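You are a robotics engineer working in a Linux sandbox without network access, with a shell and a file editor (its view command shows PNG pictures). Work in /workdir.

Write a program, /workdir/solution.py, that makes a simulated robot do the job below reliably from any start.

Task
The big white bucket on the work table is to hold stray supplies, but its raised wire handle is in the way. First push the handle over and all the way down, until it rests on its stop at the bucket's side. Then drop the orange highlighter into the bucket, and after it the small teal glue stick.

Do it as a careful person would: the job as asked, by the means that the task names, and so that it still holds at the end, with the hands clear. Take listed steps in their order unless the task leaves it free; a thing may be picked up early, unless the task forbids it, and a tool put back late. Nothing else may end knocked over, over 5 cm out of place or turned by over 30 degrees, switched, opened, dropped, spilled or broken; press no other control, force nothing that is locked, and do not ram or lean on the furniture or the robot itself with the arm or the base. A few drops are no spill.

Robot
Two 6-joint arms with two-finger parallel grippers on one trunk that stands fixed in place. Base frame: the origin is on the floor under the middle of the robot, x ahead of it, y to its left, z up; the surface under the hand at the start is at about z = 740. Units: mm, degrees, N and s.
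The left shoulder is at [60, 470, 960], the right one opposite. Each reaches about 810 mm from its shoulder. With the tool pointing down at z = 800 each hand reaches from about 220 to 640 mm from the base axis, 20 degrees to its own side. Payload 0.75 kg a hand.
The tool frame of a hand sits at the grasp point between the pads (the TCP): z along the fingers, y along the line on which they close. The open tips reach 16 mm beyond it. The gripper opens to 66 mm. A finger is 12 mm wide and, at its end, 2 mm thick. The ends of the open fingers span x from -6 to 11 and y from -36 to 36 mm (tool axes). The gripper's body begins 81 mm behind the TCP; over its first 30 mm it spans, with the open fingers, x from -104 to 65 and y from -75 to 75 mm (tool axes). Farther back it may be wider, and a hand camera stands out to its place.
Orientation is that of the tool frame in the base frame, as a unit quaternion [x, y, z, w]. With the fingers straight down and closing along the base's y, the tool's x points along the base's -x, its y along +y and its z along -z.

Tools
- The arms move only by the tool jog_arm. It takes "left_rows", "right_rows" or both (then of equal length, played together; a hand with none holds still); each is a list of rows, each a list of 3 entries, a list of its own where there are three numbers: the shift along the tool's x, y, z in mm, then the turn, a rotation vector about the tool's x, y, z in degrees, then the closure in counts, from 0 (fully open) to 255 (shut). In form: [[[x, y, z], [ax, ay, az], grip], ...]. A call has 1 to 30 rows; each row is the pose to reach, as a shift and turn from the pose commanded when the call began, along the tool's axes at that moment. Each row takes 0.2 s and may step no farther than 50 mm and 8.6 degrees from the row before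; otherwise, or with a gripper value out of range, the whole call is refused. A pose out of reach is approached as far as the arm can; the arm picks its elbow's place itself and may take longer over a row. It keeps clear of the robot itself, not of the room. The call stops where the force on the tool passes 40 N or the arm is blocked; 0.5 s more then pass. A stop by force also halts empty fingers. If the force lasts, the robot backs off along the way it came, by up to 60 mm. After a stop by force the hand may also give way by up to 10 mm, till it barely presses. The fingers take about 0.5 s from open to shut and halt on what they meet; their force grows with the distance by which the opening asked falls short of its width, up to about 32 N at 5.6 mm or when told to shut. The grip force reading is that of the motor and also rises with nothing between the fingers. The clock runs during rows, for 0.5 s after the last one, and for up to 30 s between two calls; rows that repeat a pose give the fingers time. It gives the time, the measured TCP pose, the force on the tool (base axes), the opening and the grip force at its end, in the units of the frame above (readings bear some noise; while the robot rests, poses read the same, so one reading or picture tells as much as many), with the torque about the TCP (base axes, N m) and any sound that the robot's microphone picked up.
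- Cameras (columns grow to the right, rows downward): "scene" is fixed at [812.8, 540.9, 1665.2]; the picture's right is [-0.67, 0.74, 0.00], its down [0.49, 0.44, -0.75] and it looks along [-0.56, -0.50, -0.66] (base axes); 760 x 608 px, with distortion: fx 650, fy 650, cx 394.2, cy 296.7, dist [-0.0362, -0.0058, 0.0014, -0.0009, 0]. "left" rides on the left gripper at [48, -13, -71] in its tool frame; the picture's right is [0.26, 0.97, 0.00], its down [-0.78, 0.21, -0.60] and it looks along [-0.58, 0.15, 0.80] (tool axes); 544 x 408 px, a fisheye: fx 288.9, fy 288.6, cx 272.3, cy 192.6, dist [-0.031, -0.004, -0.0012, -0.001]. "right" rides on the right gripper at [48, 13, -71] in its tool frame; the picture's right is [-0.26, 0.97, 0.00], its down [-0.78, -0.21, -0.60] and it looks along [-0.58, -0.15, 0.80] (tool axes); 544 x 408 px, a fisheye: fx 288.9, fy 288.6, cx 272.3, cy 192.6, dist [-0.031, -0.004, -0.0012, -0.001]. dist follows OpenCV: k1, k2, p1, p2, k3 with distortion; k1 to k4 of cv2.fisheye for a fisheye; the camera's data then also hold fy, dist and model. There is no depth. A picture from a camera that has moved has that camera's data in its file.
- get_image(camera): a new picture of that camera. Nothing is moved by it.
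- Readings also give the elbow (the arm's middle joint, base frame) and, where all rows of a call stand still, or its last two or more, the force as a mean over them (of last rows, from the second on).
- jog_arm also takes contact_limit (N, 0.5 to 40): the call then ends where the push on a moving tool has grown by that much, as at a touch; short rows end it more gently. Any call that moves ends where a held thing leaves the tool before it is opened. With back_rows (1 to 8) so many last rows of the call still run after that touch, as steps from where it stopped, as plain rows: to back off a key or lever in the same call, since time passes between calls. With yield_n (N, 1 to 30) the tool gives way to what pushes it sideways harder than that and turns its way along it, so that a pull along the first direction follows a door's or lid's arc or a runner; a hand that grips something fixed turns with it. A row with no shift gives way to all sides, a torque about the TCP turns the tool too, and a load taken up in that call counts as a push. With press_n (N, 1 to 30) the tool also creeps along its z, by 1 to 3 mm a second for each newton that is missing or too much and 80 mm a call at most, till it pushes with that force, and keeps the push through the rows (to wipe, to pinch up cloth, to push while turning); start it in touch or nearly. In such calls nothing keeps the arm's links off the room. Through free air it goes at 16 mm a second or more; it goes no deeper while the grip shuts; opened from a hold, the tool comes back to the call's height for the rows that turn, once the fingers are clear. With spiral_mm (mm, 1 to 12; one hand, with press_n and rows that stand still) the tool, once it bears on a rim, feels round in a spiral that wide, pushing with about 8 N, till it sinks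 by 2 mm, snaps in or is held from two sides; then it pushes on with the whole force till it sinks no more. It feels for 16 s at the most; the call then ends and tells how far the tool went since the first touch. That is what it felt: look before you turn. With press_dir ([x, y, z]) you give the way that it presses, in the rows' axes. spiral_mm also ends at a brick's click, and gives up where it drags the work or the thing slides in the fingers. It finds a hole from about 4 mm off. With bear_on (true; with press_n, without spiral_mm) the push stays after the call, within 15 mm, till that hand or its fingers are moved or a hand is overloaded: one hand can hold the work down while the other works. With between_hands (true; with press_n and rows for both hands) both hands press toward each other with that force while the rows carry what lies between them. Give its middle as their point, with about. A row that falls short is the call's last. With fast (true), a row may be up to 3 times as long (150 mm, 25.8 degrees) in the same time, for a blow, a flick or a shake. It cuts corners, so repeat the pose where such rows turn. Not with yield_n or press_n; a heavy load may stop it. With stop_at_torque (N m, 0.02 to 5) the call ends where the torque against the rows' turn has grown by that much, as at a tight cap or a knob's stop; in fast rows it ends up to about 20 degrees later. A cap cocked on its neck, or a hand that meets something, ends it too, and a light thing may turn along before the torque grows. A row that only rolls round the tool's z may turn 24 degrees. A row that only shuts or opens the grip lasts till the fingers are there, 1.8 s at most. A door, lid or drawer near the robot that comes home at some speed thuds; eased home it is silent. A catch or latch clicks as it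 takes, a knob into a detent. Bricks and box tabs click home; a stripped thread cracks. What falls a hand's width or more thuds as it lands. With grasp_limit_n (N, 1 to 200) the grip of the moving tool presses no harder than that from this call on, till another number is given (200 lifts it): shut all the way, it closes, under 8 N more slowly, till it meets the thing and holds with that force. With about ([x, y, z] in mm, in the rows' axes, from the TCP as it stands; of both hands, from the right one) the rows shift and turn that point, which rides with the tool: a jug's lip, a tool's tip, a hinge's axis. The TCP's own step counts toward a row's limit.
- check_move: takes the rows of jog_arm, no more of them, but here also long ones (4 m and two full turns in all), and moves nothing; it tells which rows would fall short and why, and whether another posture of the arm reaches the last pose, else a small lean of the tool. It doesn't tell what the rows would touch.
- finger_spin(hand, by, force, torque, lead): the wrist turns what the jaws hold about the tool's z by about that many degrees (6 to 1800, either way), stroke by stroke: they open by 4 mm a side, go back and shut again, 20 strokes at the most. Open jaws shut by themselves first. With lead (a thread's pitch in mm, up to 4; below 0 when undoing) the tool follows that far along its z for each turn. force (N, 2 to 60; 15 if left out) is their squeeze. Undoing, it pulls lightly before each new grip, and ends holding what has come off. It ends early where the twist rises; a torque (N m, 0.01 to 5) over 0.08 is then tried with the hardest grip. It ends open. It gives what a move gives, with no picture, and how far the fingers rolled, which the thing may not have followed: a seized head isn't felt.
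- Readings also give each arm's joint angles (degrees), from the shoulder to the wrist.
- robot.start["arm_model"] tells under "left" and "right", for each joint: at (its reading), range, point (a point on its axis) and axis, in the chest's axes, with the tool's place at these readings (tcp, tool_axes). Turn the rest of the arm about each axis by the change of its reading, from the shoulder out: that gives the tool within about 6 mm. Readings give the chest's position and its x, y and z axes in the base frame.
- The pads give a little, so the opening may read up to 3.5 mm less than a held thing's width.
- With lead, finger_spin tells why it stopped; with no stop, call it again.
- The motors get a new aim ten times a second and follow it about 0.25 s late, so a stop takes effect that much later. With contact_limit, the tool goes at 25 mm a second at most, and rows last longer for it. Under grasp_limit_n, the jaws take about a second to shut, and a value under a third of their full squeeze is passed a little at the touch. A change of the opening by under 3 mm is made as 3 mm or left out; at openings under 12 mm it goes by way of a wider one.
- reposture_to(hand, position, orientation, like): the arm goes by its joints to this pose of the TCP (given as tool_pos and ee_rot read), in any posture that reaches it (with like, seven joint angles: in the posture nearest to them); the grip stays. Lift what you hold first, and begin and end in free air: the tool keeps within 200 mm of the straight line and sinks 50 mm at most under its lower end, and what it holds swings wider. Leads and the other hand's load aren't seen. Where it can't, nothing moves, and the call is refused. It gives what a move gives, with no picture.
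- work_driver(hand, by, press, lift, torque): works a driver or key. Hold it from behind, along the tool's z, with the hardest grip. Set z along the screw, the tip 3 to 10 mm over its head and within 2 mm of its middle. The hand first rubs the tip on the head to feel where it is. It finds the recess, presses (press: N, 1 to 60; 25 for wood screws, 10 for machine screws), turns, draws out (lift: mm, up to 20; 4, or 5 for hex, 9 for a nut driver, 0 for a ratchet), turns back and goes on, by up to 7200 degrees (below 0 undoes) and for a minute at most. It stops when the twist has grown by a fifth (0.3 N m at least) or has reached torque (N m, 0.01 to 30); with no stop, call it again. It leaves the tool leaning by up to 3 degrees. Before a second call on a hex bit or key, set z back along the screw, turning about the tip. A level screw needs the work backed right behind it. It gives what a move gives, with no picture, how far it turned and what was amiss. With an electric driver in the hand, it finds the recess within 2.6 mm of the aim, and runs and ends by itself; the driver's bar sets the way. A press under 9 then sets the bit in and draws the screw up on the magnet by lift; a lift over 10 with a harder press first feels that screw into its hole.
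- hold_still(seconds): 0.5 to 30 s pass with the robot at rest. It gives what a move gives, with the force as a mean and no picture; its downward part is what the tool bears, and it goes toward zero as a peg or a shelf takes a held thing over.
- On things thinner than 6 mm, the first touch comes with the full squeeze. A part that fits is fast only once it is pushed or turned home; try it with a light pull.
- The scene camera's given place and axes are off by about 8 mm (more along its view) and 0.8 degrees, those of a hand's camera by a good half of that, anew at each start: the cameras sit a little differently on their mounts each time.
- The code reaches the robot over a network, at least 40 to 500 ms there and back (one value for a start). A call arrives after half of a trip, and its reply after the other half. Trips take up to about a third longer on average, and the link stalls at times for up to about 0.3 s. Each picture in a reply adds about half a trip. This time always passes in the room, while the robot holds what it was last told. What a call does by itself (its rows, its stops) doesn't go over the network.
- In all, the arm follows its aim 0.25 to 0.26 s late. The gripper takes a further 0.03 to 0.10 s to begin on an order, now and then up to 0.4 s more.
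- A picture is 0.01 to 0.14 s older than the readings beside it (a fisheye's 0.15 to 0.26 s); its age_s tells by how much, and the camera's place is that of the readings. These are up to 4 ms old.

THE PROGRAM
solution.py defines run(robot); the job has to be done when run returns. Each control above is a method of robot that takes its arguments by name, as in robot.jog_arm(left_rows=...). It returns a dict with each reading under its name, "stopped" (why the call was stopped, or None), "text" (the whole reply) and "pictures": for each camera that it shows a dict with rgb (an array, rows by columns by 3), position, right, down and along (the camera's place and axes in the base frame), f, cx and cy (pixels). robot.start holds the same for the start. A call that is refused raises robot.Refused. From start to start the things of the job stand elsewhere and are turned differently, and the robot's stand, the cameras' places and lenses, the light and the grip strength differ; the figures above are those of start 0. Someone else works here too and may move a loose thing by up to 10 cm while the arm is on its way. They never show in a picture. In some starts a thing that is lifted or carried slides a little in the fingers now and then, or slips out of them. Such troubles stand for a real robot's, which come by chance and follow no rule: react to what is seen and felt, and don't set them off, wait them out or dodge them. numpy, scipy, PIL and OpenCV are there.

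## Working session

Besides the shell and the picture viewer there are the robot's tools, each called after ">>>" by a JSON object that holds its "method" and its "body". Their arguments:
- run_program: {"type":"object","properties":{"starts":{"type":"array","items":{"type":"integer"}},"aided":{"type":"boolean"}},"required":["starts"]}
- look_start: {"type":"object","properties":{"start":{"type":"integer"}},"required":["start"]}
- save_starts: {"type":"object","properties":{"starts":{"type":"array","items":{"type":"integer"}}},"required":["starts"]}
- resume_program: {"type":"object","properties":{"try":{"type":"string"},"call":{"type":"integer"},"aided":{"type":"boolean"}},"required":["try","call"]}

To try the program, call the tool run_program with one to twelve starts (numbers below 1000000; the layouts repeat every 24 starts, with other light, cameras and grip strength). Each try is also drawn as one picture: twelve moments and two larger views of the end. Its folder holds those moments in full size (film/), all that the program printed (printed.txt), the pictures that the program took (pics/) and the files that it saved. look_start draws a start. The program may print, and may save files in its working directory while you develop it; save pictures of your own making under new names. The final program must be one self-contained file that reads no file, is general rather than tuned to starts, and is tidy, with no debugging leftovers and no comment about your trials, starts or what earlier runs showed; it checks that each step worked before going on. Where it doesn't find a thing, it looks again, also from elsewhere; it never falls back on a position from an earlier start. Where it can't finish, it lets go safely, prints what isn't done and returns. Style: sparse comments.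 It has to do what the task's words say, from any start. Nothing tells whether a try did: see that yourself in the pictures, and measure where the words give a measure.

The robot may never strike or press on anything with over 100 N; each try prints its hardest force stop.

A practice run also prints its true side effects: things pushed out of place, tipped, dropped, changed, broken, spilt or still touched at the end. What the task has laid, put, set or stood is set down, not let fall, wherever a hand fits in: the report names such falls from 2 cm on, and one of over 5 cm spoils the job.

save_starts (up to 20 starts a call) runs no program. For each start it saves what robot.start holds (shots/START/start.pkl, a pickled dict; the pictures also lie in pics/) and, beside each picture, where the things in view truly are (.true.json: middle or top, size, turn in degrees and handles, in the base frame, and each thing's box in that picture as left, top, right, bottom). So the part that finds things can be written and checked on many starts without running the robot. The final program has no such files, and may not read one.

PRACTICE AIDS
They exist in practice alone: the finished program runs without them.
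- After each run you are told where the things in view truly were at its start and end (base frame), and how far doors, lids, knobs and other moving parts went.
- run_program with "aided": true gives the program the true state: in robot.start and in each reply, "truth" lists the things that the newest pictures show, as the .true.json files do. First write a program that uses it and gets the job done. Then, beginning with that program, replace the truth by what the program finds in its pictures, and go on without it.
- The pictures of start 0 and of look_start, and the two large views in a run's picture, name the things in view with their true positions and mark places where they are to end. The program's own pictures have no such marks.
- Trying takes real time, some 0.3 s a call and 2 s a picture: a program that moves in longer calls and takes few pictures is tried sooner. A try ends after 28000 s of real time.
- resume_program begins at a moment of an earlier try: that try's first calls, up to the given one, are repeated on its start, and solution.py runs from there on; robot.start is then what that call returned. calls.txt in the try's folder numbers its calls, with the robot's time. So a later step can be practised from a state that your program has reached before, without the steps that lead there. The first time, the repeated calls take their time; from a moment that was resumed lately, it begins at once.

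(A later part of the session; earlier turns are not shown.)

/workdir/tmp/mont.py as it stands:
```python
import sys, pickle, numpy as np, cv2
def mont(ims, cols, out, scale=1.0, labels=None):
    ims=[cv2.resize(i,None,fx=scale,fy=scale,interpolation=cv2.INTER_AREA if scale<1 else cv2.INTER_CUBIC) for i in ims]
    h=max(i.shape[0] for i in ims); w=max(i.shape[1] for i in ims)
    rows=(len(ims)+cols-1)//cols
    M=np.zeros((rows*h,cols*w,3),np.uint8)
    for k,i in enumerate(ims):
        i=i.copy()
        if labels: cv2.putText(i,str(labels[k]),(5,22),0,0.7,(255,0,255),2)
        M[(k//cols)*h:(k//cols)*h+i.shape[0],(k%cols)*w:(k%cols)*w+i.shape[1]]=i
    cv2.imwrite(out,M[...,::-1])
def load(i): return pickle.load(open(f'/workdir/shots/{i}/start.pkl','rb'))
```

```bash
cd /workdir; cat src/a_head.py src/b_view.py src/c_bucket.py
```

```text
"""Fold the bucket's handle down, then drop the highlighter and the glue stick into the bucket."""
import copy
import itertools
from dataclasses import dataclass
from functools import lru_cache

import cv2
import numpy as np
from scipy.ndimage import map_coordinates, maximum_filter
from scipy.optimize import least_squares
from scipy.spatial.distance import cdist
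from scipy.spatial.transform import Rotation

UP = np.array([0.0, 0.0, 1.0])
FLAT = np.array([1.0, 1.0, 0.0])
TABLE = 740.0

RIM_Z, RIM_R, FOOT_R = TABLE + 258, 111.5, 97.5
PIVOT_Z, WIRE_SPAN, WIRE_RISE = TABLE + 218, 120.5, 140.0
GRIP_RISE, GRIP_HALF, GRIP_R = 143.0, 40.0, 7.5
UPRIGHT, STOP = 90.0, -30.0
BAND_Z, BAND_ARC = TABLE + 156, (-56.0, 36.0)

TIP, OPEN_WIDTH, GAPE = 16.0, 66, 48
DECK_FRONT, DECK_TOP, MAST_R = 178.0, 845.0, 50.0


@dataclass(frozen=True)
class Kind:
    name: str
    length: float
    radius: float
    coloured: tuple
    seam: float
    hue: tuple
    saturation: float
    brightness: float
    can_stand: bool


HIGHLIGHTER = Kind('orange highlighter', 122.0, 8.5, (-57.0, 57.0), 2.5, (12, 33), 0.40, 0.8, False)
GLUE_STICK = Kind('teal glue stick', 97.0, 12.3, (12.0, 47.0), 0.0, (165, 200), 0.38, 0.25, True)


class Trouble(Exception):
    """A step went wrong in a way that a new attempt may mend."""


def unit(v):
    v = np.asarray(v, float)
    return v / (np.linalg.norm(v, axis=-1, keepdims=True) + 1e-12)


def norm(v):
    return np.linalg.norm(v, axis=-1)


def heading(degrees):
    a = np.radians(degrees)
    return np.stack([np.cos(a), np.sin(a), np.zeros_like(a)], -1)


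def bearing(v):
    return np.degrees(np.arctan2(v[..., 1], v[..., 0]))


def turn(axis, degrees):
    return cv2.Rodrigues(unit(axis) * np.radians(degrees))[0]


def at_height(p, z):
    return np.array([p[0], p[1], z], float)


def block(xs, ys, zs):
    return np.array(list(itertools.product(xs, ys, zs)), float)


def finger_shape(width, side):
    """Points on one finger in the tool frame."""
    rings = []
    for z in np.linspace(TIP, -81, 10):
        half, thick = np.interp(-z, (-TIP, 38), (7, 25)), np.interp(-z, (-TIP, 38), (3, 24))
        rings.append(block((1 - half, 1 + half), (side * width / 2, side * (width / 2 + thick)), (z,)))
    return np.vstack(rings)


# ---------------------------------------------------------------- cameras

class View:
    """A picture and its camera. A hand camera's tilt is uncertain, about the hand's TCP."""

    def __init__(self, picture, pose=None, width=OPEN_WIDTH):
        self.rgb = np.asarray(picture['rgb'])
        self.position = np.array(picture['position'], float)
        u, _, vt = np.linalg.svd(np.column_stack([picture['right'], picture['down'], picture['along']]))
        self.axes = u @ vt
        self.f = picture['f']
        self.matrix = np.array([[self.f, 0, picture['cx']], [0, picture.get('fy', self.f), picture['cy']], [0, 0, 1]])
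        self.dist = np.array(picture.get('dist', [0] * 5), float)
        self.fisheye = picture.get('model') == 'fisheye'
        self.pivot, self.doubt = (pose.p, 3.0) if pose else (self.position, 0.1)
        smooth = cv2.GaussianBlur(self.rgb.astype(np.float32), (0, 0), 0.7)
        self.hue, self.saturation, self.value = cv2.split(cv2.cvtColor(smooth / 255, cv2.COLOR_RGB2HSV))
        self.white = np.log(smooth.min(2) + 10)
        grey = self.value[(self.saturation < 0.3) & (self.value > 0.25)]
        self.tone = np.percentile(grey, 35) if grey.size else 0.4
        if pose:
            for side in (1, -1):
                finger = pose.apply(finger_shape(width, side))
                for i in range(0, len(finger) - 4, 4):
                    self.white[self.covered_by(finger[i:i + 8], 6)] = np.nan

    def covered_by(self, points, margin=0):
        mask = np.zeros(self.rgb.shape[:2], np.uint8)
        hull = cv2.convexHull(np.round(self.project(points) * 16).astype(np.int32))
        cv2.fillConvexPoly(mask, hull, 255, cv2.LINE_AA, 4)
        if margin:
            cv2.polylines(mask, [hull], True, 255, 2 * margin, shift=4)
        return mask > 240

    def tilted(self, degrees, lift=0.0):
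        spin = cv2.Rodrigues(np.radians(np.asarray(degrees, float)))[0]
        view = copy.copy(self)
        view.axes = spin @ self.axes
        view.position = self.pivot + spin @ (self.position - self.pivot) + UP * lift
        return view

    def project(self, points):
        x, y, z = np.moveaxis((np.asarray(points, float) - self.position) @ self.axes, -1, 0)
        k = self.dist
        if self.fisheye:
            r = np.hypot(x, y) + 1e-9
            t = np.minimum(np.arctan2(r, z), 1.45)
            gain = t * np.polyval([k[3], k[2], k[1], k[0], 1], t * t) / r
            u, v = x * gain, y * gain
        else:
            x, y = (np.clip(c / np.maximum(z, 1.0), -1.2, 1.2) for c in (x, y))
            r = x * x + y * y
            gain = np.polyval([k[4], k[1], k[0], 1], r)
            u = x * gain + 2 * k[2] * x * y + k[3] * (r + 2 * x * x)
            v = y * gain + k[2] * (r + 2 * y * y) + 2 * k[3] * x * y
        return np.stack([u, v], -1) * np.diag(self.matrix)[:2] + self.matrix[:2, 2]

    def rays(self, pixels):
        pixels = np.asarray(pixels, float).reshape(-1, 1, 2)
        if self.fisheye:
            flat = cv2.fisheye.undistortPoints(pixels, self.matrix, self.dist[:4])
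        else:
            flat = cv2.undistortPoints(pixels, self.matrix, self.dist)
        return unit(np.insert(flat.reshape(-1, 2), 2, 1.0, axis=1) @ self.axes.T)

    def on_level(self, pixels, z):
        rays = self.rays(pixels)
        return self.position + rays * (z - self.position[2]) / np.minimum(rays[:, 2:], -0.02)

    def scale(self, points):
        """Pixels to the millimetre at these points."""
        return self.f / norm(points - self.position)

    def sample(self, image, pixels):
        return map_coordinates(image, [pixels[..., 1], pixels[..., 0]], order=1, cval=np.nan)


def normals(pixels):
    along = unit(np.gradient(pixels, axis=-2))
    return np.stack([along[..., 1], -along[..., 0]], -1)


# ---------------------------------------------------------------- the bucket in a picture

def wall_radius(z):
    return FOOT_R + (z - TABLE) * 0.048


def outline(view, centres):
    """Points on the silhouette of buckets standing at centres, their pixels and outward normals."""
    centres = np.asarray(centres, float)[..., None, :] * FLAT
    to_camera = (view.position - centres) * FLAT
    facing = bearing(to_camera)
    edge = np.degrees(np.arccos(np.minimum(wall_radius(view.position[2]) / (norm(to_camera) + 1e-6), 1)))
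    heights = np.linspace(TABLE + 15, PIVOT_Z - 20, 10)[:, None]
    parts = [
        centres + RIM_R * heading(facing + edge + np.linspace(0, 1, 40) * (360 - 2 * edge)) + UP * RIM_Z,
        centres + wall_radius(heights[::-1]) * heading(facing - edge) + UP * heights[::-1],
        centres + (FOOT_R - 1) * heading(facing + np.linspace(-0.9, 0.9, 12) * (edge + 0.1)) + UP * (TABLE + 8),
        centres + wall_radius(heights) * heading(facing + edge) + UP * heights,
    ]
    pixels = [view.project(part) for part in parts]
    out = np.concatenate([normals(p) * sign for p, sign in zip(pixels, (-1, 1, 1, 1))], -2)
    points, pixels = np.concatenate(parts, -2), np.concatenate(pixels, -2)
    middle = view.project(centres + UP * (PIVOT_Z - 30))
    out *= np.sign(np.sum(out * (pixels - middle), -1, keepdims=True))
    shown = (np.arange(points.shape[-2]) < 40) | (edge > 25)
    return points, pixels, out * shown[..., None]


def step_down(view, pixels, offset):
    return np.nan_to_num(view.sample(view.white, pixels - offset) - view.sample(view.white, pixels + offset))


@dataclass
class BucketSight:
    view: View
    centre: np.ndarray
    support: float


def refine_bucket(view, centre):
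    def model(x):
        return view.tilted([x[2], x[3], 0], x[4]), at_height(x, 0)

    x = np.array([centre[0], centre[1], 0, 0, 0], float)
    for reach in (16, 10, 6, 4):
        points, pixels, out = outline(*model(x))
        scale = view.scale(points)
        shifts = np.linspace(-reach, reach, 33)[:, None] * scale
        found = pixels + shifts[..., None] * out
        steps = step_down(view, found, 1.5 * out)
        best = np.argmax(np.minimum(steps, 1.5) - 0.004 * np.abs(shifts / scale), 0), np.arange(len(points))
        found, weight = found[best], np.clip(steps[best] / 0.15, 0, 1)

        def misfit(x):
            gaps = np.sum((outline(*model(x))[1] - found) * out, -1) / scale
            return np.r_[gaps * weight / 1.5, x[2:4] / view.doubt, x[4] / 5]

        fit = least_squares(misfit, x, loss='soft_l1', x_scale=[5, 5, 1, 1, 5], max_nfev=6)
        x = fit.x
    close = np.abs(fit.fun[:-3]) < 1.2 * weight
    return BucketSight(*model(x), float(np.mean(close * weight)))


def sight_bucket(view, near=None):
    """The best match of the bucket's white silhouette, or None."""
    if near is None:
        xs, ys = np.arange(250, 780, 10), np.arange(-560, 400, 10)
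    else:
        xs, ys = (c + np.arange(-170, 171, 10) for c in near[:2])
    grid = np.stack(np.meshgrid(xs, ys, [0.0], indexing='ij'), -1)[:, :, 0]
    points, pixels, out = outline(view, grid)
    score = np.clip(step_down(view, pixels, 9 * view.scale(points)[..., None] * out) / 0.3, -0.5, 1).mean(-1)
    peaks = score == maximum_filter(score, 7)
    seeds = grid[peaks][np.argsort(-score[peaks])[:3]]
    best = max((refine_bucket(view, seed) for seed in seeds), key=lambda sight: sight.support)
    return best if best.support > 0.42 else None


def handle_shape(centre, yaw, angle):
    """Points along the two wire legs and the grip. The label is at yaw; the handle folds to its left."""
    axis = heading(yaw)
    rise = heading(yaw + 90) * np.cos(np.radians(angle)) + UP * np.sin(np.radians(angle))
    t = np.radians(np.linspace(14, 70, 16))[:, None]
    radius = WIRE_SPAN + (WIRE_RISE - WIRE_SPAN) * np.sin(t) ** 1.2
    legs = [radius * (side * np.cos(t) * axis + np.sin(t) * rise) for side in (1, -1)]
    grip = GRIP_RISE * rise + np.linspace(-0.9, 0.9, 16)[:, None] * GRIP_HALF * axis
    return at_height(centre, PIVOT_Z) + np.array(legs + [grip])


def behind_bucket(view, centre, points):
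    ahead = points[..., None, :] + unit(view.position - points)[..., None, :] * np.arange(10, 300, 12)[:, None]
    return np.any((ahead[..., 2] < RIM_Z) & (norm((ahead - centre) * FLAT) < wall_radius(ahead[..., 2]) + 2), -1)


def handle_match(sight, yaws, angles):
    """For each yaw and angle: the handle's points that the picture confirms, and those that it could."""
    view = sight.view
    points = np.array([handle_shape(sight.centre, yaw, angle) for yaw, angle in np.broadcast(yaws, angles)])
    pixels = view.project(points)
    across = normals(pixels)
    scale = view.scale(points)[..., None]
    is_grip = np.array([False, False, True])[:, None]
    flank = across * np.where(is_grip[..., None], (GRIP_R + 2) * scale + 1, 2 * scale + 1.3)
    found = []
    for shift in (-3, -1.5, 0, 1.5, 3):
        middle = pixels + shift * scale * across
        here = view.sample(view.white, middle)
        left, right = (here - view.sample(view.white, middle + side * flank) for side in (1, -1))
        line = np.maximum(np.minimum(left, right), np.minimum(-left, -right))
        bar = np.minimum(left, right) * 0.6 + np.maximum(left, right) * 0.15
        found.append(np.clip(np.nan_to_num(np.where(is_grip, bar, line)) / 0.1, 0, 1))
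    seen = np.isfinite(view.sample(view.white, pixels)) & ~behind_bucket(view, sight.centre, points)
    return (np.array(found) * seen).sum(-1).max(0).sum(-1), seen.sum((-1, -2))


def label_votes(sight, yaw):
    """Places on the wall that show the label's dark band at this yaw, less those that are bare."""
    view = sight.view
    around = heading(yaw + np.linspace(*BAND_ARC, 24))
    heights = BAND_Z + np.arange(-18, 19, 2.0)[:, None, None]
    points = sight.centre + wall_radius(heights) * around + UP * heights
    wall = view.sample(view.white, view.project(points))
    brim = sight.centre + heading(np.arange(0, 360, 6.0)) * (RIM_R - 3) + UP * (RIM_Z - 4)
    brightness = np.median(np.nan_to_num(view.sample(view.white, view.project(brim))))
    above, below = wall[-4:].max(0), wall[:4].max(0)
    clear = (np.sum(unit(view.position - points[9]) * around, -1) > 0.2) & (np.minimum(above, below) > brightness - 1.2)
    depth = np.minimum(above, below) - wall[4:-4].min(0)
    return int(2 * np.sum(clear & (depth > 0.35)) - np.sum(clear & (depth < 0.12)))
```

```bash
cd /workdir; cat src/d_things.py src/e_arm.py
```

```text
# ---------------------------------------------------------------- the small things in a picture

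@dataclass
class Thing:
    kind: Kind
    centre: np.ndarray
    axis: np.ndarray
    match: float = 0.0

    @property
    def standing(self):
        return self.axis[2] > 0.5

    @property
    def top(self):
        return TABLE + (self.kind.length if self.standing else 2 * self.kind.radius)

    def spine(self):
        reach = self.kind.length / 2 - self.kind.radius
        return self.centre + np.linspace(-reach, reach, 7)[:, None] * self.axis

    def coloured_part(self):
        across = unit(np.cross(self.axis, (1, 0, 0) if self.standing else UP))
        ring = heading(np.arange(0, 360, 30.0))[:, :2] @ [across, np.cross(self.axis, across)] * self.kind.radius
        return np.vstack([self.centre + t * self.axis + ring for t in np.linspace(*self.kind.coloured, 4)])


def colour_mask(view, kind):
    return ((view.hue > kind.hue[0]) & (view.hue < kind.hue[1]) & (view.saturation > kind.saturation)
            & (view.value > 0.1))


def colour_blobs(view, kind):
    """Convex patches of the thing's colour, each with the share of it that has the colour."""
    mask = (colour_mask(view, kind) & (view.value > kind.brightness * view.tone) & np.isfinite(view.white)).astype(np.uint8)
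    mask = cv2.morphologyEx(mask, cv2.MORPH_OPEN, np.ones((3, 3), np.uint8))
    gap = 2 * int(kind.seam * view.f / max(view.position[2] - TABLE, 100) + 0.99) + 1
    count, labels, stats, _ = cv2.connectedComponentsWithStats(cv2.dilate(mask, np.ones((gap, gap), np.uint8)))
    for i in 1 + np.argsort(-stats[1:, cv2.CC_STAT_AREA])[:20]:
        patch = (labels == i) & (mask > 0)
        if patch.sum() >= 25:
            hull = cv2.fillConvexPoly(np.zeros_like(mask), cv2.convexHull(cv2.findNonZero(patch.astype(np.uint8))), 1)
            yield hull > 0, patch.sum() / hull.sum()


def pixels_of(mask):
    return np.argwhere(mask)[:, ::-1].astype(float)


def overlap(view, thing, blob):
    model = view.covered_by(thing.coloured_part())
    shown = model & np.isfinite(view.white)
    return (model & blob).sum() / max((shown | blob).sum(), 0.6 * model.sum())


def fit_highlighter(view, blob, expected):
    kind = HIGHLIGHTER
    points = view.on_level(pixels_of(blob), TABLE + kind.radius)
    middle = points.mean(0)
    axis = unit(np.linalg.eigh(np.cov(points.T))[1][:, -1] * FLAT)
    low, high = np.percentile((points - middle) @ axis, (0.5, 99.5))
    if not 45 < high - low < 150:
        return None
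    shift = (low + high) / 2
    slack = max(np.ptp(kind.coloured) - (high - low), 0) / 2
    if expected is not None:
        shift += np.clip((expected - middle) @ axis - shift, -slack, slack)
    thing = Thing(kind, middle + shift * axis, axis)
    flanks = view.project(thing.spine() + np.cross(axis, UP) * np.array([[[20.0]], [[-20.0]]]))
    plain = np.mean(~(view.sample(view.saturation, flanks) > 0.7 * np.median(view.saturation[blob])))
    thing.match = overlap(view, thing, blob) * min(plain / 0.6, 1)
    return thing


def fit_glue_stick(view, blob, expected):
    """The teal cap gives the place; the white body tells whether it stands or which way it lies."""
    kind = GLUE_STICK
    middle = pixels_of(blob).mean(0)
    cap = np.mean(kind.coloured)

    def posed(axis):
        z = TABLE + (kind.length / 2 + cap if axis[2] else kind.radius)
        return Thing(kind, view.on_level(middle, z)[0] - cap * axis, axis)

    def whiteness(thing):
        body = thing.centre + np.linspace(-42, 4, 8)[:, None] * thing.axis
        across = unit(np.cross(thing.axis, view.position - thing.centre))
        stripes = view.project(body + np.array([-4, 4, -21, 21])[:, None, None] * across)
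        left, right, *flanks = view.sample(view.white, stripes)
        gain = np.fmax(left, right) - np.fmin(*flanks) / 2 - np.fmax(*flanks) / 2
        capped = view.sample(blob.astype(np.float32), stripes[:2]).max(0) > 0.1
        return np.where(capped | np.isnan(gain), 0.5, np.clip(gain / 0.3, 0, 1)).mean()

    things = [posed(UP), max((posed(axis) for axis in heading(np.arange(0, 360, 4.0))), key=whiteness)]
    for thing in things:
        model = view.covered_by(thing.coloured_part())
        if model.any():
            level = (thing.centre + cap * thing.axis)[2]
            thing.centre = thing.centre + np.subtract(*view.on_level([middle, pixels_of(model).mean(0)], level))
            thing.match = overlap(view, thing, blob) * (0.5 + 0.5 * whiteness(thing)) * (1 if thing.standing else 0.85)
    return max(things, key=lambda thing: thing.match)


def sight_thing(view, kind, expected=None, within=np.inf):
    """The best match of this kind of thing on the table, or None."""
    fit = fit_highlighter if kind is HIGHLIGHTER else fit_glue_stick
    found = []
    for blob, filled in colour_blobs(view, kind):
        x, y, _ = view.on_level(pixels_of(blob).mean(0), TABLE + 40)[0]
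        thing = fit(view, blob, expected) if 100 < x < 780 and abs(y) < 680 else None
        if thing:
            thing.match *= min(filled / 0.75, 1)
        if thing and thing.match > 0.35 and (expected is None or norm((thing.centre - expected) * FLAT) < within):
            found.append(thing)
    return max(found, key=lambda thing: thing.match, default=None)


def table_cells(view, centre, reach):
    """Points of the table around centre, and which of them look bare and which look occupied."""
    steps = np.arange(-reach, reach + 1, 5.0)
    cells = np.stack(np.meshgrid(centre[0] + steps, centre[1] + steps, [TABLE], indexing='ij'), -1)[:, :, 0]
    pixels = view.project(cells)
    saturation, value = view.sample(view.saturation, pixels), view.sample(view.value, pixels)
    grey = np.isfinite(view.sample(view.white, pixels)) & (saturation < 0.3) & (value > 0.15)
    tone = np.median(value[grey]) if grey.any() else 1.0
    bare = grey & (value > 0.5 * tone) & (value < 1.4 * tone)
    occupied = ~bare & (value > 0.9 * tone)
    speck = np.ones((5, 5), np.uint8)
    return (cells, cv2.morphologyEx(bare.astype(np.uint8), cv2.MORPH_CLOSE, speck) > 0,
            cv2.morphologyEx(occupied.astype(np.uint8), cv2.MORPH_OPEN, speck) > 0)


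def shows_inside(view, kind, centre):
    """Whether the picture shows the thing's colour on the bucket's floor."""
    pixels = pixels_of(colour_mask(view, kind))
    if not len(pixels):
        return False
    inside = ((norm((view.on_level(pixels, RIM_Z) - centre) * FLAT) < RIM_R)
              & (norm((view.on_level(pixels, TABLE + 15) - centre) * FLAT) < FOOT_R + 45))
    area = inside.sum() / view.scale(at_height(centre, TABLE)) ** 2
    return area > 0.25 * np.ptp(kind.coloured) * 2 * kind.radius


# ---------------------------------------------------------------- arms

@dataclass
class Pose:
    p: np.ndarray
    axes: np.ndarray

    def apply(self, points):
        return self.p + points @ self.axes.T

    def local(self, points):
        return (points - self.p) @ self.axes

    def moved(self, shift):
        return Pose(self.p + shift, self.axes)

    def line_to(self, other, step):
        spin = cv2.Rodrigues(self.axes.T @ other.axes)[0]
        count = int(max(norm(other.p - self.p) / step, np.degrees(np.linalg.norm(spin)) / 5)) + 1
        return [Pose(self.p + (other.p - self.p) * t, self.axes @ cv2.Rodrigues(spin * t)[0])
                for t in np.linspace(0, 1, count + 1)[1:]]


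def tool_axes(yaw, pitch, roll=0.0):
    """Fingers leaning from straight down toward yaw by pitch, the camera behind them unless rolled."""
    return turn(UP, yaw) @ turn((0, 1, 0), 180 - pitch) @ turn(UP, roll)


def read_pose(reply, side):
    return Pose(np.array(reply[side + '_tool_pos'], float), Rotation.from_quat(reply[side + '_ee_rot']).as_matrix())


class Room:
    """What the arms have to keep clear of."""

    def __init__(self):
        self.bucket = None
        self.handle = None
        self.things = {}
        self.clutter = np.zeros((0, 3))

    def clearance(self, points, radii, skip=()):
        x, z = points[:, 0], points[:, 2]
        gaps = [np.hypot(np.maximum(x - DECK_FRONT, 0), np.maximum(z - DECK_TOP, 0)) + 12,
                norm(points * FLAT) - MAST_R]
        if self.bucket is not None:
            r = norm((points - self.bucket) * FLAT)
            outer = np.where(z < RIM_Z - 15, GRIP_RISE - 10, RIM_R)
            gaps.append(np.hypot(np.maximum(np.maximum(r - outer, RIM_R - 8 - r), 0), np.maximum(z - RIM_Z, 0)))
        if self.handle is not None and 'handle' not in skip:
            gaps.append(cdist(points, self.handle).min(1) - GRIP_R)
        for kind, thing in self.things.items():
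            if kind not in skip:
                gaps.append(cdist(points, thing.spine()).min(1) - kind.radius)
        if len(self.clutter) and z.min() < TABLE + 100:
            beside = cdist(points[:, :2], self.clutter[:, :2]).min(1)
            gaps.append(np.hypot(beside, np.maximum(z - TABLE - 58, 0)) + 10)
        return float((np.min(gaps, 0) - radii).min())


class Arm:
    HOUSING = np.vstack([
        block((-24, 24), np.linspace(-75, 75, 7), (-81, -111)),
        block((-104, -80, -55), (-23, 23), (-82, -105, -130)),
        block((42, 65), (-24, 0, 24), (-63, -88)),
    ])

    def __init__(self, robot, side, room):
        self.robot, self.side, self.room = robot, side, room
        model = robot.start['arm_model'][side]
        shoulder, elbow, wrist = np.array(model['point'])[[1, 3, 5]]
        self.shoulder = shoulder + robot.start['chest position']
        self.upper, self.fore, self.hand = norm(np.array([elbow - shoulder, wrist - elbow, model['tcp'] - wrist]))
        lean = (elbow - shoulder) @ unit((wrist - shoulder) * FLAT), (elbow - shoulder)[2]
        bend = np.degrees(np.arctan2(*lean)) - model['at'][1]
        limits = np.array(model['range'])[[0, 1, 3, 4, 5, 6]] + np.array([0, bend, -bend, 0, 0, 0])[:, None]
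        self.low = np.maximum(limits[:, 0] + 4, (-100, -60, 18, -80, 12, -180))
        self.high = np.minimum(limits[:, 1] - 4, (100, 90, 150, 80, 180, 180))
        self.reply = robot.start
        self.aim = self.pose
        self.closure = 0
        self.load = None
        self.first_pose = self.pose
        self.first_view = View(robot.start['pictures'][side], self.pose, self.width)

    @property
    def pose(self):
        return read_pose(self.reply, self.side)

    @property
    def width(self):
        return self.reply[self.side + '_width']

    def facing(self, point):
        return float(bearing(point - self.shoulder))

    def angles(self, pose):
        """Waist, upper arm from upright, elbow, and the wrist's roll, pitch and roll."""
        wrist = pose.p - self.hand * pose.axes[:, 2] - self.shoulder
        span = norm(wrist)
        elbow = np.arccos(np.clip((span ** 2 - self.upper ** 2 - self.fore ** 2) / (2 * self.upper * self.fore), -1, 1))
        lean = np.arccos(wrist[2] / span) - np.arctan2(self.fore * np.sin(elbow), self.upper + self.fore * np.cos(elbow))
        waist = np.arctan2(wrist[1], wrist[0])
        m = tool_axes(np.degrees(waist), 180 - np.degrees(lean + elbow)).T @ pose.axes
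        return np.degrees([waist, lean, elbow, np.arctan2(m[1, 2], m[0, 2]), np.arccos(np.clip(m[2, 2], -1, 1)),
                           np.arctan2(m[2, 1], -m[2, 0])])

    def reaches(self, pose, spare=0.0):
        q = self.angles(pose)
        return bool(np.all((q >= self.low + spare) & (q <= self.high - spare)))

    def links(self, q):
        """Elbow, wrist and tool pose at these angles."""
        forearm = tool_axes(q[0], 180 - q[1] - q[2])
        elbow = self.shoulder + self.upper * tool_axes(q[0], 180 - q[1])[:, 2]
        wrist = elbow + self.fore * forearm[:, 2]
        axes = forearm @ tool_axes(q[3], 180 - q[4], q[5])
        return elbow, wrist, Pose(wrist + self.hand * axes[:, 2], axes)

    def clearance(self, pose, width=None, skip=()):
        elbow, wrist, _ = self.links(self.angles(pose))
        parts = [(pose.apply(hand_shape(round(self.width if width is None else width))), 0),
                 (np.linspace(wrist, pose.apply(-125 * UP), 4), 40), (np.linspace(elbow, wrist, 9), 38)]
        if self.load:
            parts.append((pose.apply(self.load.spine()), self.load.kind.radius))
        return self.room.clearance(np.vstack([points for points, _ in parts]),
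                                   np.concatenate([np.full(len(points), radius) for points, radius in parts]), skip)

    def raised(self, pose, z):
        """The pose at another height, leaning outward as far as the arm needs."""
        hinge = heading(self.facing(pose.p) - 90)
        options = (Pose(at_height(pose.p, z), turn(hinge, lean) @ pose.axes) for lean in range(0, 70, 5))
        return next((option for option in options if self.reaches(option)), None)

    def swing(self, start, goal):
        a, b = self.angles(start), self.angles(goal)
        fine = [self.links(q)[2] for q in np.linspace(a, b, 21)]
        longest = max(norm(one.p - other.p) for one, other in zip(fine, fine[1:]))
        count = int(max(20 * longest / 28, np.abs(b - a).sum() / 9, np.abs(b - a).max() / 5)) + 1
        return [self.links(q)[2] for q in np.linspace(a, b, count + 1)[1:-1]] + [goal]

    def route(self, goal, skip=()):
        """The lowest way up, across and down that keeps its distance."""
        start = self.aim
        wanted = min(35, self.clearance(start, skip=skip) - 3, self.clearance(goal, skip=skip) - 3)
        best = (-np.inf, None)
        for z in range(int(min(start.p[2], goal.p[2])), 1260, 30):
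            up, over = (end if end.p[2] >= z - 1 else self.raised(end, z) for end in (start, goal))
            if up is None or over is None:
                continue
            ends = (start.line_to(up, 25) if up is not start else [], over.line_to(goal, 20) if over is not goal else [])
            if not all(self.reaches(pose, -3) for pose in ends[0] + ends[1]):
                continue
            across = self.swing(up, over)
            path = ends[0] + across + ends[1]
            gap = min(self.clearance(pose, skip=skip) for pose in path)
            if gap >= wanted:
                return path
            best = max(best, (gap, path), key=lambda option: option[0])
        if best[0] < min(wanted, 12):
            raise Trouble(f'the {self.side} arm has no clear way')
        return best[1]

    def follow(self, path, **limits):
        """Play the poses as rows. Returns False if the robot cut the motion short."""
        for i in range(0, len(path), 30):
            part = path[i:i + 30]
            rows = [[self.aim.local(pose.p).tolist(),
                     Rotation.from_matrix(self.aim.axes.T @ pose.axes).as_rotvec(degrees=True).tolist(),
                     self.closure] for pose in part]
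            self.reply = self.robot.jog_arm(**{self.side + '_rows': rows}, **limits)
            cut_short = self.reply['stopped'] or 'as far as the arm can' in self.reply['text']
            self.aim = self.pose if cut_short else part[-1]
            if self.load and not self.grips(self.load.kind):
                name, self.load = self.load.kind.name, None
                raise Trouble(f'the {name} slipped out of the fingers')
            if cut_short:
                return False
        return True

    def grips(self, kind):
        return -7 < self.width - 2 * kind.radius < 5

    def travel(self, goal, skip=()):
        for _ in range(3):
            if self.follow(self.route(goal, skip)):
                return
        raise Trouble(f'the {self.side} arm was stopped on its way')

    def slide(self, goal, step=12, **limits):
        """Go straight to the goal, allowing for how far the soft joints now trail the command."""
        return self.follow(self.aim.line_to(Pose(self.aim.p + goal.p - self.pose.p, goal.axes), step), **limits)

    def settle(self, goal, tolerance=3.0, **limits):
        for _ in range(4):
            if norm(goal.p - self.pose.p) < tolerance or not self.slide(goal, **limits):
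                break

    def set_width(self, width):
        closure = int(np.clip(round(255 * (1 - width / OPEN_WIDTH)), 0, 255))
        if closure != self.closure:
            self.closure = closure
            self.follow([self.aim] * 4)

    def sees(self, pose, points):
        """Which points the hand camera would show from that pose, with the fingers open."""
        view = self.first_view
        pixels = view.project(self.first_pose.apply(pose.local(points)))
        spread = pixels[..., None, :] + 12 * heading(np.arange(0, 360, 90.0))[:, :2]
        return np.isfinite(view.sample(view.white, spread)).all(-1) & (norm(pixels - view.matrix[:2, 2]) < 250)

    def camera_at(self, pose):
        return pose.apply(self.first_pose.local(self.first_view.position))

    def look(self):
        self.reply = self.robot.hold_still(seconds=0.5)
        return View(self.robot.get_image(camera=self.side)['pictures'][self.side], self.pose, self.width)


@lru_cache(maxsize=None)
def hand_shape(width):
    return np.vstack([finger_shape(width, 1), finger_shape(width, -1), Arm.HOUSING])
```

```bash
cd /workdir; cat src/f_job.py
```

```text
# ---------------------------------------------------------------- the job

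def best_of(options):
    """The choice with the highest score among (score, choice) pairs, or None."""
    return max(options, key=lambda option: option[0], default=(None, None))[1]


class Job:
    def __init__(self, robot):
        self.robot = robot
        self.room = Room()
        self.right, self.left = self.arms = [Arm(robot, side, self.room) for side in ('right', 'left')]
        self.scene_bias = None
        self.done = []

    def scene(self):
        return View(self.robot.get_image(camera='scene')['pictures']['scene'])

    def other(self, arm):
        return self.left if arm is self.right else self.right

    def park(self, arm):
        home = Pose(at_height(arm.shoulder + (230, 0, 0), 1160), tool_axes(0, 0))
        if norm(arm.aim.p - home.p) > 30:
            arm.travel(home)
        arm.set_width(OPEN_WIDTH)

    def take_turn(self, arm):
        """Clear the other arm out of this arm's way."""
        self.park(self.other(arm))

    def look_from(self, arm, pose):
        self.take_turn(arm)
        arm.travel(pose)
        arm.set_width(OPEN_WIDTH)
        return arm.look()

    # ---- the bucket and its handle

    def side_viewpoints(self, centre, arms):
        """Arm, pose and direction of view for pictures of the whole bucket."""
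        for arm, direction in itertools.product(arms, range(-80, 81, 10)):
            aside = bearing(arm.first_pose.axes.T @ arm.first_view.axes[:, 2] * (-1, 1, 0))
            pose = Pose(at_height(centre, 1150) - 290 * heading(direction), tool_axes(direction - aside * 0.7, 17))
            if abs(pose.p[1]) < 520 and pose.p[0] > 110 and arm.reaches(pose, 3) and arm.clearance(pose) > 50:
                yield arm, pose, direction

    def search_bucket(self, arms):
        spots = [] if self.room.bucket is None else [self.room.bucket]
        for spot in spots + [np.array([480.0, y, 0]) for y in (-200, 100, -400)]:
            for arm in arms:
                pose = best_of((-abs(direction - arm.facing(spot)), pose)
                               for _, pose, direction in self.side_viewpoints(spot, [arm]))
                sight = pose and sight_bucket(self.look_from(arm, pose))
                if sight:
                    return sight
        raise Trouble('the bucket was not found')

    def study_bucket(self):
        """Find the bucket and the yaw of its label, which tells the side that the handle folds to."""
        overview = sight_bucket(self.scene())
        sights = [overview or self.search_bucket(self.arms)]
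        yaws, used = np.arange(0, 180, 2.0), []
        while True:
            centre = np.average([s.centre for s in sights], 0, [s.support ** 2 for s in sights])
            found, seen = np.sum([handle_match(sight, yaws, UPRIGHT) for sight in sights], 0)
            yaw = yaws[found.argmax()]
            votes = sum(label_votes(sight, yaw) - label_votes(sight, yaw + 180) for sight in sights)
            self.room.bucket = centre
            self.room.handle = handle_shape(centre, yaw, UPRIGHT).reshape(-1, 3)
            sure = len(sights) > 1 and abs(votes) >= 16 and found.max() > 0.5 * seen[found.argmax()]
            if sure or len(used) == 4:
                break
            arm, pose, direction = best_of(
                (abs(np.cos(np.radians(direction - yaw))) - 0.3 * (arm is self.left)
                 - sum(abs(direction - earlier) < 30 for earlier in used), (arm, pose, direction))
                for arm, pose, direction in self.side_viewpoints(centre, self.arms))
            used.append(direction)
            sight = sight_bucket(self.look_from(arm, pose), centre)
            if sight and norm(sight.centre - centre) > 70:
                overview = sight_bucket(self.scene())
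                sights = [overview] if overview else []
            if sight:
                sights.append(sight)
        self.scene_bias = centre - overview.centre if overview else None
        return yaw if votes >= 0 else yaw + 180

    def follow_bucket(self, busy):
        """Look whether the bucket is still in its place. Returns True if it has moved."""
        sight = sight_bucket(self.scene(), self.room.bucket) if self.scene_bias is not None else None
        if sight and norm(sight.centre + self.scene_bias - self.room.bucket) < 25:
            return False
        return sight is not None

    def handle_angle(self, yaw):
        """The handle's angle above level, from the scene camera and a hand camera."""
        sights = [self.search_bucket(self.arms), sight_bucket(self.scene(), self.room.bucket)]
        angles = np.arange(STOP, UPRIGHT + 1, 5)
        found, seen = np.sum([handle_match(sight, yaw, angles) for sight in sights if sight], 0)
        share = found / np.maximum(seen, 30)
        note('angles', share.round(2), seen)
        raised = np.where(angles > 20, share, 0)
        return angles[raised.argmax()] if raised.max() > 0.55 else STOP

    def plan_push(self, yaw):
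        """An arm with the start and end of a level sweep through the upright handle."""
        centre, axis, forward = self.room.bucket, heading(yaw), heading(yaw + 90)
        options = []
        for arm, aside, run_up, pitch in itertools.product(
                self.arms, (0, 30, -30, 60, -60), (90, 70, 50), range(20, 71, 10)):
            contact = at_height(centre + aside * axis, PIVOT_Z + np.sqrt(WIRE_RISE ** 2 - (1.15 * aside) ** 2) - 22)
            for swivel in (0, 20, -20):
                axes = tool_axes(arm.facing(contact) + swivel, pitch)
                start, end = Pose(contact - run_up * forward, axes), Pose(contact + 55 * forward, axes)
                if not (arm.reaches(start, 2) and arm.reaches(end, 2) and arm.raised(start, 1150)):
                    continue
                gap = min(arm.clearance(start, 0), arm.clearance(end, 0, ['handle']))
                cost = 0.2 * abs(aside) + 0.05 * (pitch + abs(swivel)) + 5 * (arm is self.left)
                options.append((min(gap, 50) - cost, (arm, start, end)))
        if not options:
            raise Trouble('the handle is out of reach')
        return best_of(options)

    def fold_handle(self):
        yaw = self.study_bucket()
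        arm, start, end = self.plan_push(yaw)
        note('push', arm.side, self.room.bucket, yaw, start.p, arm.clearance(start, 0))
        self.take_turn(arm)
        arm.set_width(0)
        arm.travel(arm.raised(start, 1150))
        if self.follow_bucket(arm):
            raise Trouble('the bucket has moved')
        arm.travel(start)
        arm.settle(start, 6)
        arm.slide(end, 8)
        self.room.handle = None
        arm.follow(arm.aim.line_to(arm.raised(end, 1150) or end, 20))
        if self.handle_angle(yaw) != STOP:
            raise Trouble('the handle is still up')
        return True

    # ---- finding and taking a thing

    def overhead_pose(self, arm, spot):
        """A high pose from which the hand camera shows the table around the spot."""
        cells = at_height(spot, TABLE) + block(*[np.linspace(-150, 150, 5)] * 2, (0,))
        options = []
        for back, z, pitch in itertools.product((60, 130, 200), (1050, 1130), (0, 10)):
            pose = Pose(at_height(spot, z) - back * heading(arm.facing(spot)), tool_axes(arm.facing(spot), pitch))
            if arm.reaches(pose, 3) and arm.clearance(pose) > 35:
                options.append((arm.sees(pose, cells).mean() - back / 1000, pose))
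        return best_of(options)

    def find(self, kind):
        """Look for the thing with the scene camera, then with the hands over the table."""
        last = self.room.things.pop(kind, None)
        thing = sight_thing(self.scene(), kind)
        spots = [last.centre] if last else []
        spots += [np.array([x, y, 0.0]) for x, y in ((350, 150), (330, -150), (350, 400), (560, 150), (400, -420), (600, -200))]
        for spot in spots:
            if thing:
                break
            arm = self.left if spot[1] > 0 else self.right
            pose = self.overhead_pose(arm, spot)
            thing = pose and sight_thing(self.look_from(arm, pose), kind)
        if thing:
            self.room.things[kind] = thing
        return thing

    def grasp_pose(self, thing, grasp):
        yaw, pitch, lean, along = grasp
        if thing.standing:
            return Pose(at_height(thing.centre, thing.top - 25), tool_axes(yaw, pitch))
        yaw += (bearing(thing.axis) - yaw + 90) % 180 - 90
        axes = tool_axes(yaw, pitch) @ turn((1, 0, 0), lean)
        sink = (hand_shape(GAPE) @ axes[2]).min()
        return Pose(at_height(thing.centre + along * heading(yaw), TABLE - sink), axes)

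    def plan_grasp(self, arm, thing):
        """Yaw, pitch, sideways lean and place along the thing of the best grasp from above, or None."""
        facing = arm.facing(thing.centre)
        if thing.standing:
            grasps = [(facing + yaw, 0, 0, 0) for yaw in range(-120, 121, 20)]
            grasps += [(facing + yaw, pitch, 0, 0) for yaw in (-25, 0, 25) for pitch in (10, 20, 30)]
        else:
            spare = thing.kind.length / 2 - 25
            grasps = itertools.product(bearing(thing.axis) + np.array([0, 180]), (0, 12, -12, 25, -25), (0, 10, -10),
                                       np.linspace(-spare, spare, 5))
        options = []
        for grasp in grasps:
            pose = self.grasp_pose(thing, grasp)
            if arm.reaches(pose, 6) and arm.reaches(pose.moved(90 * UP), 2):
                gap = min(arm.clearance(pose.moved(z * UP), GAPE, [thing.kind]) for z in (0, 45, 90))
                cost = 0.25 * abs(grasp[1]) + 0.6 * abs(grasp[2]) + 0.15 * abs(grasp[3]) + 0.02 * abs(arm.angles(pose)[5])
                if gap > 5:
                    options.append((min(gap, 35) - cost, grasp))
        return best_of(options)

    def resight(self, arm, thing, within):
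        view = arm.look()
        seen = sight_thing(view, thing.kind, thing.centre, within)
        note('resight', thing.kind.name, seen)
        if seen is None:
            raise Trouble(f'the {thing.kind.name} is not where it was seen')
        self.room.things[thing.kind] = seen
        return seen, view

    def note_surroundings(self, view, thing):
        for kind, known in self.room.things.items():
            if kind is not thing.kind:
                self.room.things[kind] = sight_thing(view, kind, known.centre, 130) or known
        cells, _, occupied = table_cells(view, thing.centre, 150)
        for known in self.room.things.values():
            body = known.spine()
            shadow = view.on_level(view.project(np.vstack([body, 2 * body[[0, -1]] - body[[1, -2]]])), TABLE)
            occupied &= cdist(cells.reshape(-1, 3), shadow).min(1).reshape(occupied.shape) > 3 * known.kind.radius
        self.room.clutter = cells[occupied][::3]

    def pick(self, arm, thing):
        kind = thing.kind
        self.take_turn(arm)
        arm.set_width(OPEN_WIDTH)
        pose = self.grasp_pose(thing, self.plan_grasp(arm, thing))
        lookouts = (Pose(at_height(pose.p, z) + back * unit(pose.axes[:, 0] * FLAT), pose.axes)
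                    for z, back in ((TABLE + 210, 50), (TABLE + 190, 25), (TABLE + 170, 0)))
        arm.travel(next((p for p in lookouts if arm.reaches(p, 2) and arm.clearance(p) > 25), pose.moved(90 * UP)))
        thing, view = self.resight(arm, thing, 170)
        self.note_surroundings(view, thing)
        grasp = self.plan_grasp(arm, thing)
        note('grasp', arm.side, grasp, len(self.room.clutter))
        if grasp is None:
            raise Trouble(f'the {arm.side} hand cannot get at the {kind.name}')

        def above():
            pose = self.grasp_pose(thing, grasp)
            return Pose(at_height(pose.p, thing.top + TIP + 30), pose.axes)

        arm.travel(above(), [kind])
        standing = thing.standing
        for _ in range(3):
            arm.settle(above(), 4)
            thing, _ = self.resight(arm, thing, 60)
            if thing.standing != standing:
                raise Trouble(f'the {kind.name} lies otherwise than it seemed')
            if norm((above().p - arm.pose.p) * FLAT) < 8:
                break
        arm.set_width(OPEN_WIDTH if standing else GAPE)
        pose = self.grasp_pose(thing, grasp)
        arm.slide(pose, 8)
        arm.settle(pose, 3)
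        note('down', pose.p, arm.pose.p, arm.reply[arm.side + '_contact_force'])
        if arm.pose.p[2] > pose.p[2] + 8:
            raise Trouble(f'something keeps the fingers from the {kind.name}')
        thing, _ = self.resight(arm, thing, 30)
        note('offset', arm.pose.local(self.grasp_pose(thing, grasp).p))
        arm.set_width(0)
        note('width', arm.width)
        if not arm.grips(kind):
            raise Trouble(f'the fingers missed the {kind.name}')
        held = arm.pose
        arm.load = Thing(kind, held.local(thing.centre), thing.axis @ held.axes)
        del self.room.things[kind]
        arm.follow(arm.aim.line_to(pose.moved(70 * UP), 15))
        self.room.clutter = np.zeros((0, 3))
        return held

    # ---- putting it away

    def drop_pose(self, arm, load):
        """A pose that holds the load low in the bucket's mouth, or None."""
        centre = self.room.bucket
        facing = arm.facing(centre)
        options = []
        for pitch, roll, short, z in itertools.product(range(0, 61, 10), (0, 45, -45), (0, 25), (-25, 0, 25, 45)):
            axes = tool_axes(facing, pitch, roll)
            middle = at_height(centre - short * heading(facing), 0)
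            pose = Pose(at_height(middle - axes @ load.centre, RIM_Z + z), axes)
            if arm.reaches(pose, 3) and arm.raised(pose, RIM_Z + 70):
                gap = arm.clearance(pose, OPEN_WIDTH)
                if gap > 22 and norm((pose.apply(load.spine()) - centre) * FLAT).max() < RIM_R - 45:
                    options.append((min(gap, 35) - 0.2 * z - 0.1 * pitch - 0.4 * short - 0.05 * abs(roll), pose))
        return best_of(options)

    def drop(self, arm, pose):
        self.take_turn(arm)
        lowest = (pose.apply(arm.load.spine())[:, 2] - pose.p[2]).min()
        arm.travel(arm.raised(pose, RIM_Z + 45 - min(lowest, -TIP)) or arm.raised(pose, RIM_Z + 70))
        if self.follow_bucket(arm):
            note('BUCKET MOVED')
        arm.travel(pose)
        arm.settle(pose, 8)
        arm.load = None
        arm.set_width(GAPE)
        note('dropped', arm.reply['text'].splitlines()[-3:])

    def set_down_between(self, arm, held):
        """Stand or lay the load on a bare spot of the table from which the other arm can take it."""
        taker, load = self.other(arm), arm.load
        cells, bare, _ = table_cells(self.scene(), (350, 0), 300)
        space = cv2.distanceTransform(bare.astype(np.uint8), cv2.DIST_L2, 3) * 5
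        spots = [(min(room, 110) - 0.1 * norm(cell[:2] - (340, 0)), cell)
                 for cell, room in zip(cells[::4, ::4].reshape(-1, 3), space[::4, ::4].flat) if cell[0] > DECK_FRONT + 90]
        for _, spot in sorted(spots, key=lambda option: -option[0]):
            for swivel in (0, 45, -45, 90, -90):
                axes = turn(UP, arm.facing(spot) - arm.facing(held.p) + swivel) @ held.axes
                pose = Pose(at_height(spot - axes @ load.centre, held.p[2]), axes)
                thing = Thing(load.kind, pose.apply(load.centre), axes @ load.axis)
                if not (arm.reaches(pose, 6) and arm.reaches(pose.moved(90 * UP), 2)):
                    continue
                if arm.clearance(pose, OPEN_WIDTH) > 45 and norm(spot - taker.shoulder) < 640 and self.plan_grasp(taker, thing):
                    arm.travel(pose.moved(60 * UP))
                    arm.slide(pose.moved(10 * UP), 10)
                    arm.slide(pose.moved(-2 * UP), 4)
                    arm.settle(pose.moved(-1 * UP), 3)
                    note('set down', pose.p, arm.pose.p, arm.reply[arm.side + '_contact_force'])
                    arm.load = None
                    arm.set_width(OPEN_WIDTH if thing.standing else GAPE)
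                    arm.follow(arm.aim.line_to(pose.moved(80 * UP), 12))
                    self.room.things[load.kind] = thing
                    self.park(arm)
                    return
        raise Trouble('there is no free spot that both arms reach')

    def in_bucket(self, kind):
        centre = self.room.bucket
        floor = at_height(centre, TABLE + 10) + np.vstack([r * heading(np.arange(0, 360, 30.0)) for r in (45, 85)])
        arm, facing = self.right, self.right.facing(centre)
        options = []
        for pitch, roll, back, aside, z in itertools.product(
                (0, 15, 30, 45), (0, 90, -90, 160, -160), (0, 40), (-40, 0, 40), (1030, 1070)):
            pose = Pose(at_height(centre, z) - back * heading(facing) + aside * heading(facing + 90),
                        tool_axes(facing, pitch, roll))
            if arm.reaches(pose, 3) and arm.clearance(pose, OPEN_WIDTH) > 30:
                eye = arm.camera_at(pose)
                mouth = floor + (eye - floor) * (RIM_Z - TABLE) / (eye[2] - TABLE)
                shown = arm.sees(pose, floor) & (norm((mouth - centre) * FLAT) < RIM_R - 25)
                options.append((shown.mean() - abs(roll) / 2000, pose))
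        note('floor', max(o[0] for o in options))
        return shows_inside(self.look_from(arm, best_of(options)), kind, centre)

    def deliver(self, kind):
        """One round of work on a thing. Returns True once it lies in the bucket."""
        thing = self.find(kind)
        note('found', thing)
        if thing is None:
            if self.in_bucket(kind):
                return True
            raise Trouble(f'the {kind.name} was not found')
        arm = next((arm for arm in self.arms if self.plan_grasp(arm, thing)), None)
        if arm is None:
            raise Trouble(f'the {kind.name} is out of reach')
        held = self.pick(arm, thing)
        pose = self.drop_pose(arm, arm.load)
        if pose is None:
            self.set_down_between(arm, held)
            return False
        self.drop(arm, pose)
        return self.in_bucket(kind)

    def recover(self):
        for arm in self.arms:
            if arm.pose.p[2] < TABLE + 130:
                arm.load = None
                arm.set_width(GAPE)
                arm.follow(arm.aim.line_to(arm.raised(arm.aim, TABLE + 150) or arm.aim, 15))
        self.room.clutter = np.zeros((0, 3))

    def attempt(self, step, rounds):
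        for _ in range(rounds):
            try:
                if step():
                    return True
            except Trouble as trouble:
                print(f'{trouble}; looking again')
                self.recover()
        return False


def run(robot):
    job = Job(robot)
    view = job.scene()
    for kind in (HIGHLIGHTER, GLUE_STICK):
        thing = sight_thing(view, kind)
        if thing:
            job.room.things[kind] = thing
    steps = [('folding the handle down', job.fold_handle, 4),
             ('the highlighter', lambda: job.deliver(HIGHLIGHTER), 8),
             ('the glue stick', lambda: job.deliver(GLUE_STICK), 8)]
    for i, (_, step, rounds) in enumerate(steps):
        if not job.attempt(step, rounds):
            print('Not done: ' + ', '.join(name for name, _, _ in steps[i:]))
            break
    for arm in job.arms:
        job.park(arm)
```

```bash
cd /workdir; cat runs/005_start0/log.txt; cat runs/005_start0/printed.txt | head -50; cat tmp/common.py; ls runs/005_start0/pics | head -80
```

```text
[17 37s] push right [502.27, -229.66, 0.0] 34.0 [552.6, -304.27, 1076.0] 53.58
[38 79s] angles [0.67, 0.69, 0.6, 0.5, 0.36, 0.26, 0.18, 0.21, 0.13, 0.18, 0.35, 0.17, 0.16, 0.1, 0.17, 0.1, 0.33, 0.35, 0.17, 0.21, 0.13, 0.14, 0.14, 0.12, 0.11] [82.0, 82.0, 82.0, 82.0, 81.0, 81.0, 81.0, 81.0, 80.0, 81.0, 80.0, 83.0, 83.0, 83.0, 83.0, 84.0, 85.0, 85.0, 86.0, 87.0, 87.0, 88.0, 88.0, 89.0, 89.0]
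[39 79s] found [394.5 174.8 748.5] ax 170 L m0.85 err [7.5 1.8 0.5]
[42 87s] resight orange highlighter [391.8 180.3 748.5] ax 173 L m0.88 err [4.8 7.3 0.5]
[42 87s] grasp left [353.23, 0.0, -10.0, -36.0] 45
[46 91s] resight orange highlighter [393.6 178.7 748.5] ax 173 L m0.83 err [6.6 5.7 0.5]
[49 97s] down [357.85, 182.97, 760.45] [357.1, 184.6, 760.2] [-16.1, 14.7, 11.0]
[51 98s] resight orange highlighter [398.9 178.5 748.5] ax 173 L m0.74 err [11.9  5.5  0.5]
[51 98s] offset [-5.74, -0.55, -0.4]
[52 100s] width 15.5
[60 113s] set down [329.17, -43.97, 759.4] [329.6, -45.0, 758.9] [11.6, -25.3, 6.1]
[65 126s] found [331.5 -65.4 748.5] ax -123 L m0.75 err [18.5  6.6 -0.5]
[68 133s] resight orange highlighter [320.9 -78.3 748.5] ax 55 L m0.80 err [ 7.9 -6.3 -0.5]
[68 133s] grasp right [54.93, 0.0, 10.0, 0.0] 0
[72 139s] resight orange highlighter [326.  -81.9 748.5] ax 54 L m0.91 err [13.  -9.9 -0.5]
[74 143s] down [325.99, -81.93, 760.45] [324.4, -80.3, 761.7] [-0.1, 2.9, 4.9]
[76 144s] resight orange highlighter [325.9 -81.9 748.5] ax 54 L m0.90 err [12.9 -9.9 -0.5]
[76 144s] offset [0.1, -1.87, 1.09]
[77 146s] width 14.4
[83 159s] TEXT heard: thud
[83 159s] dropped ['chest position: [0.1, 0.0, 960.0]', 'chest axes: [[1.0, 0.0, 0.0], [0.0, 1.0, 0.0], [0.0, 0.0, 1.0]]', 'heard: thud']
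[83 159s] floor 0.96
[88 163s] found [397.9 269.3 788.5] ax 0 S m0.79 err [12.9 -0.7  0.5]
[92 172s] resight teal glue stick [391.9 274.8 788.5] ax 0 S m0.80 err [6.9 4.8 0.5]
[92 172s] grasp left [-30.46, 0.0, 0.0, 0.0] 44
[95 175s] resight teal glue stick [391.  271.9 788.5] ax 0 S m0.70 err [6.  1.9 0.5]
[97 179s] down [390.99, 271.86, 812.0] [390.6, 271.3, 810.5] [4.7, -1.0, 5.3]
[99 181s] resight teal glue stick [394.2 270.6 788.5] ax 0 S m0.67 err [9.2 0.6 0.5]
[99 181s] offset [-4.03, 1.31, -1.98]
[100 183s] width 23.3
[105 192s] set down [326.53, 2.87, 809.9] [326.7, 1.8, 809.2] [6.6, -12.6, 10.4]
[109 202s] found [340.6   6.6 788.5] ax 0 S m0.86 err [15.6  1.6  0.5]
[112 210s] resight teal glue stick [327.3 -15.9 788.5] ax 0 S m0.65 err [  2.3 -20.9   0.5]
[112 210s] grasp right [59.53, 0.0, 0.0, 0.0] 0
[115 213s] resight teal glue stick [329.9 -12.2 788.5] ax 0 S m0.64 err [  4.9 -17.2   0.5]
[120 220s] down [329.9, -12.21, 812.0] [330.3, -12.6, 813.8] [-8.3, -15.8, -2.4]
[122 221s] resight teal glue stick [330.9 -11.8 788.5] ax 0 S m0.52 err [  5.9 -16.8   0.5]
[122 221s] offset [-0.59, -0.2, 2.19]
[123 224s] width 22.9
[128 235s] TEXT heard: thud
[128 235s] dropped ['chest position: [0.1, 0.0, 960.0]', 'chest axes: [[1.0, 0.0, 0.0], [0.0, 1.0, 0.0], [0.0, 0.0, 1.0]]', 'heard: thud']
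[128 235s] floor 0.96
[133 244s] cpu 8.91
from mont import *; import json, time
def truth(i):
    T={}
    for c in ['scene','left','right']:
        for o in json.load(open(f'/workdir/shots/{i}/pics/000_{c}.true.json'))['things']: T[o['name']]=o
    return T
def view(s,c):
    import sol
    return sol.View(s['pictures'][c]) if c=='scene' else sol.View(s['pictures'][c],sol.read_pose(s,c),s[c+'_width'])
000_left.json
000_left.png
000_right.json
000_right.png
000_scene.json
000_scene.png
001_scene.json
001_scene.png
002_scene.json
002_scene.png
007_right.json
007_right.png
011_right.json
011_right.png
016_right.json
016_right.png
021_right.json
021_right.png
027_scene.json
027_scene.png
038_right.json
038_right.png
042_right.json
042_right.png
047_left.json
047_left.png
048_scene.json
048_scene.png
049_scene.json
049_scene.png
053_left.json
053_left.png
057_left.json
057_left.png
064_left.json
064_left.png
068_scene.json
068_scene.png
082_scene.json
082_scene.png
086_right.json
086_right.png
090_right.json
090_right.png
095_right.json
095_right.png
100_scene.json
100_scene.png
108_right.json
108_right.png
109_scene.json
109_scene.png
113_left.json
113_left.png
117_left.json
117_left.png
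121_left.json
121_left.png
125_scene.json
125_scene.png
133_scene.json
133_scene.png
136_right.json
136_right.png
140_right.json
140_right.png
147_right.json
147_right.png
152_scene.json
152_scene.png
158_right.json
158_right.png
```

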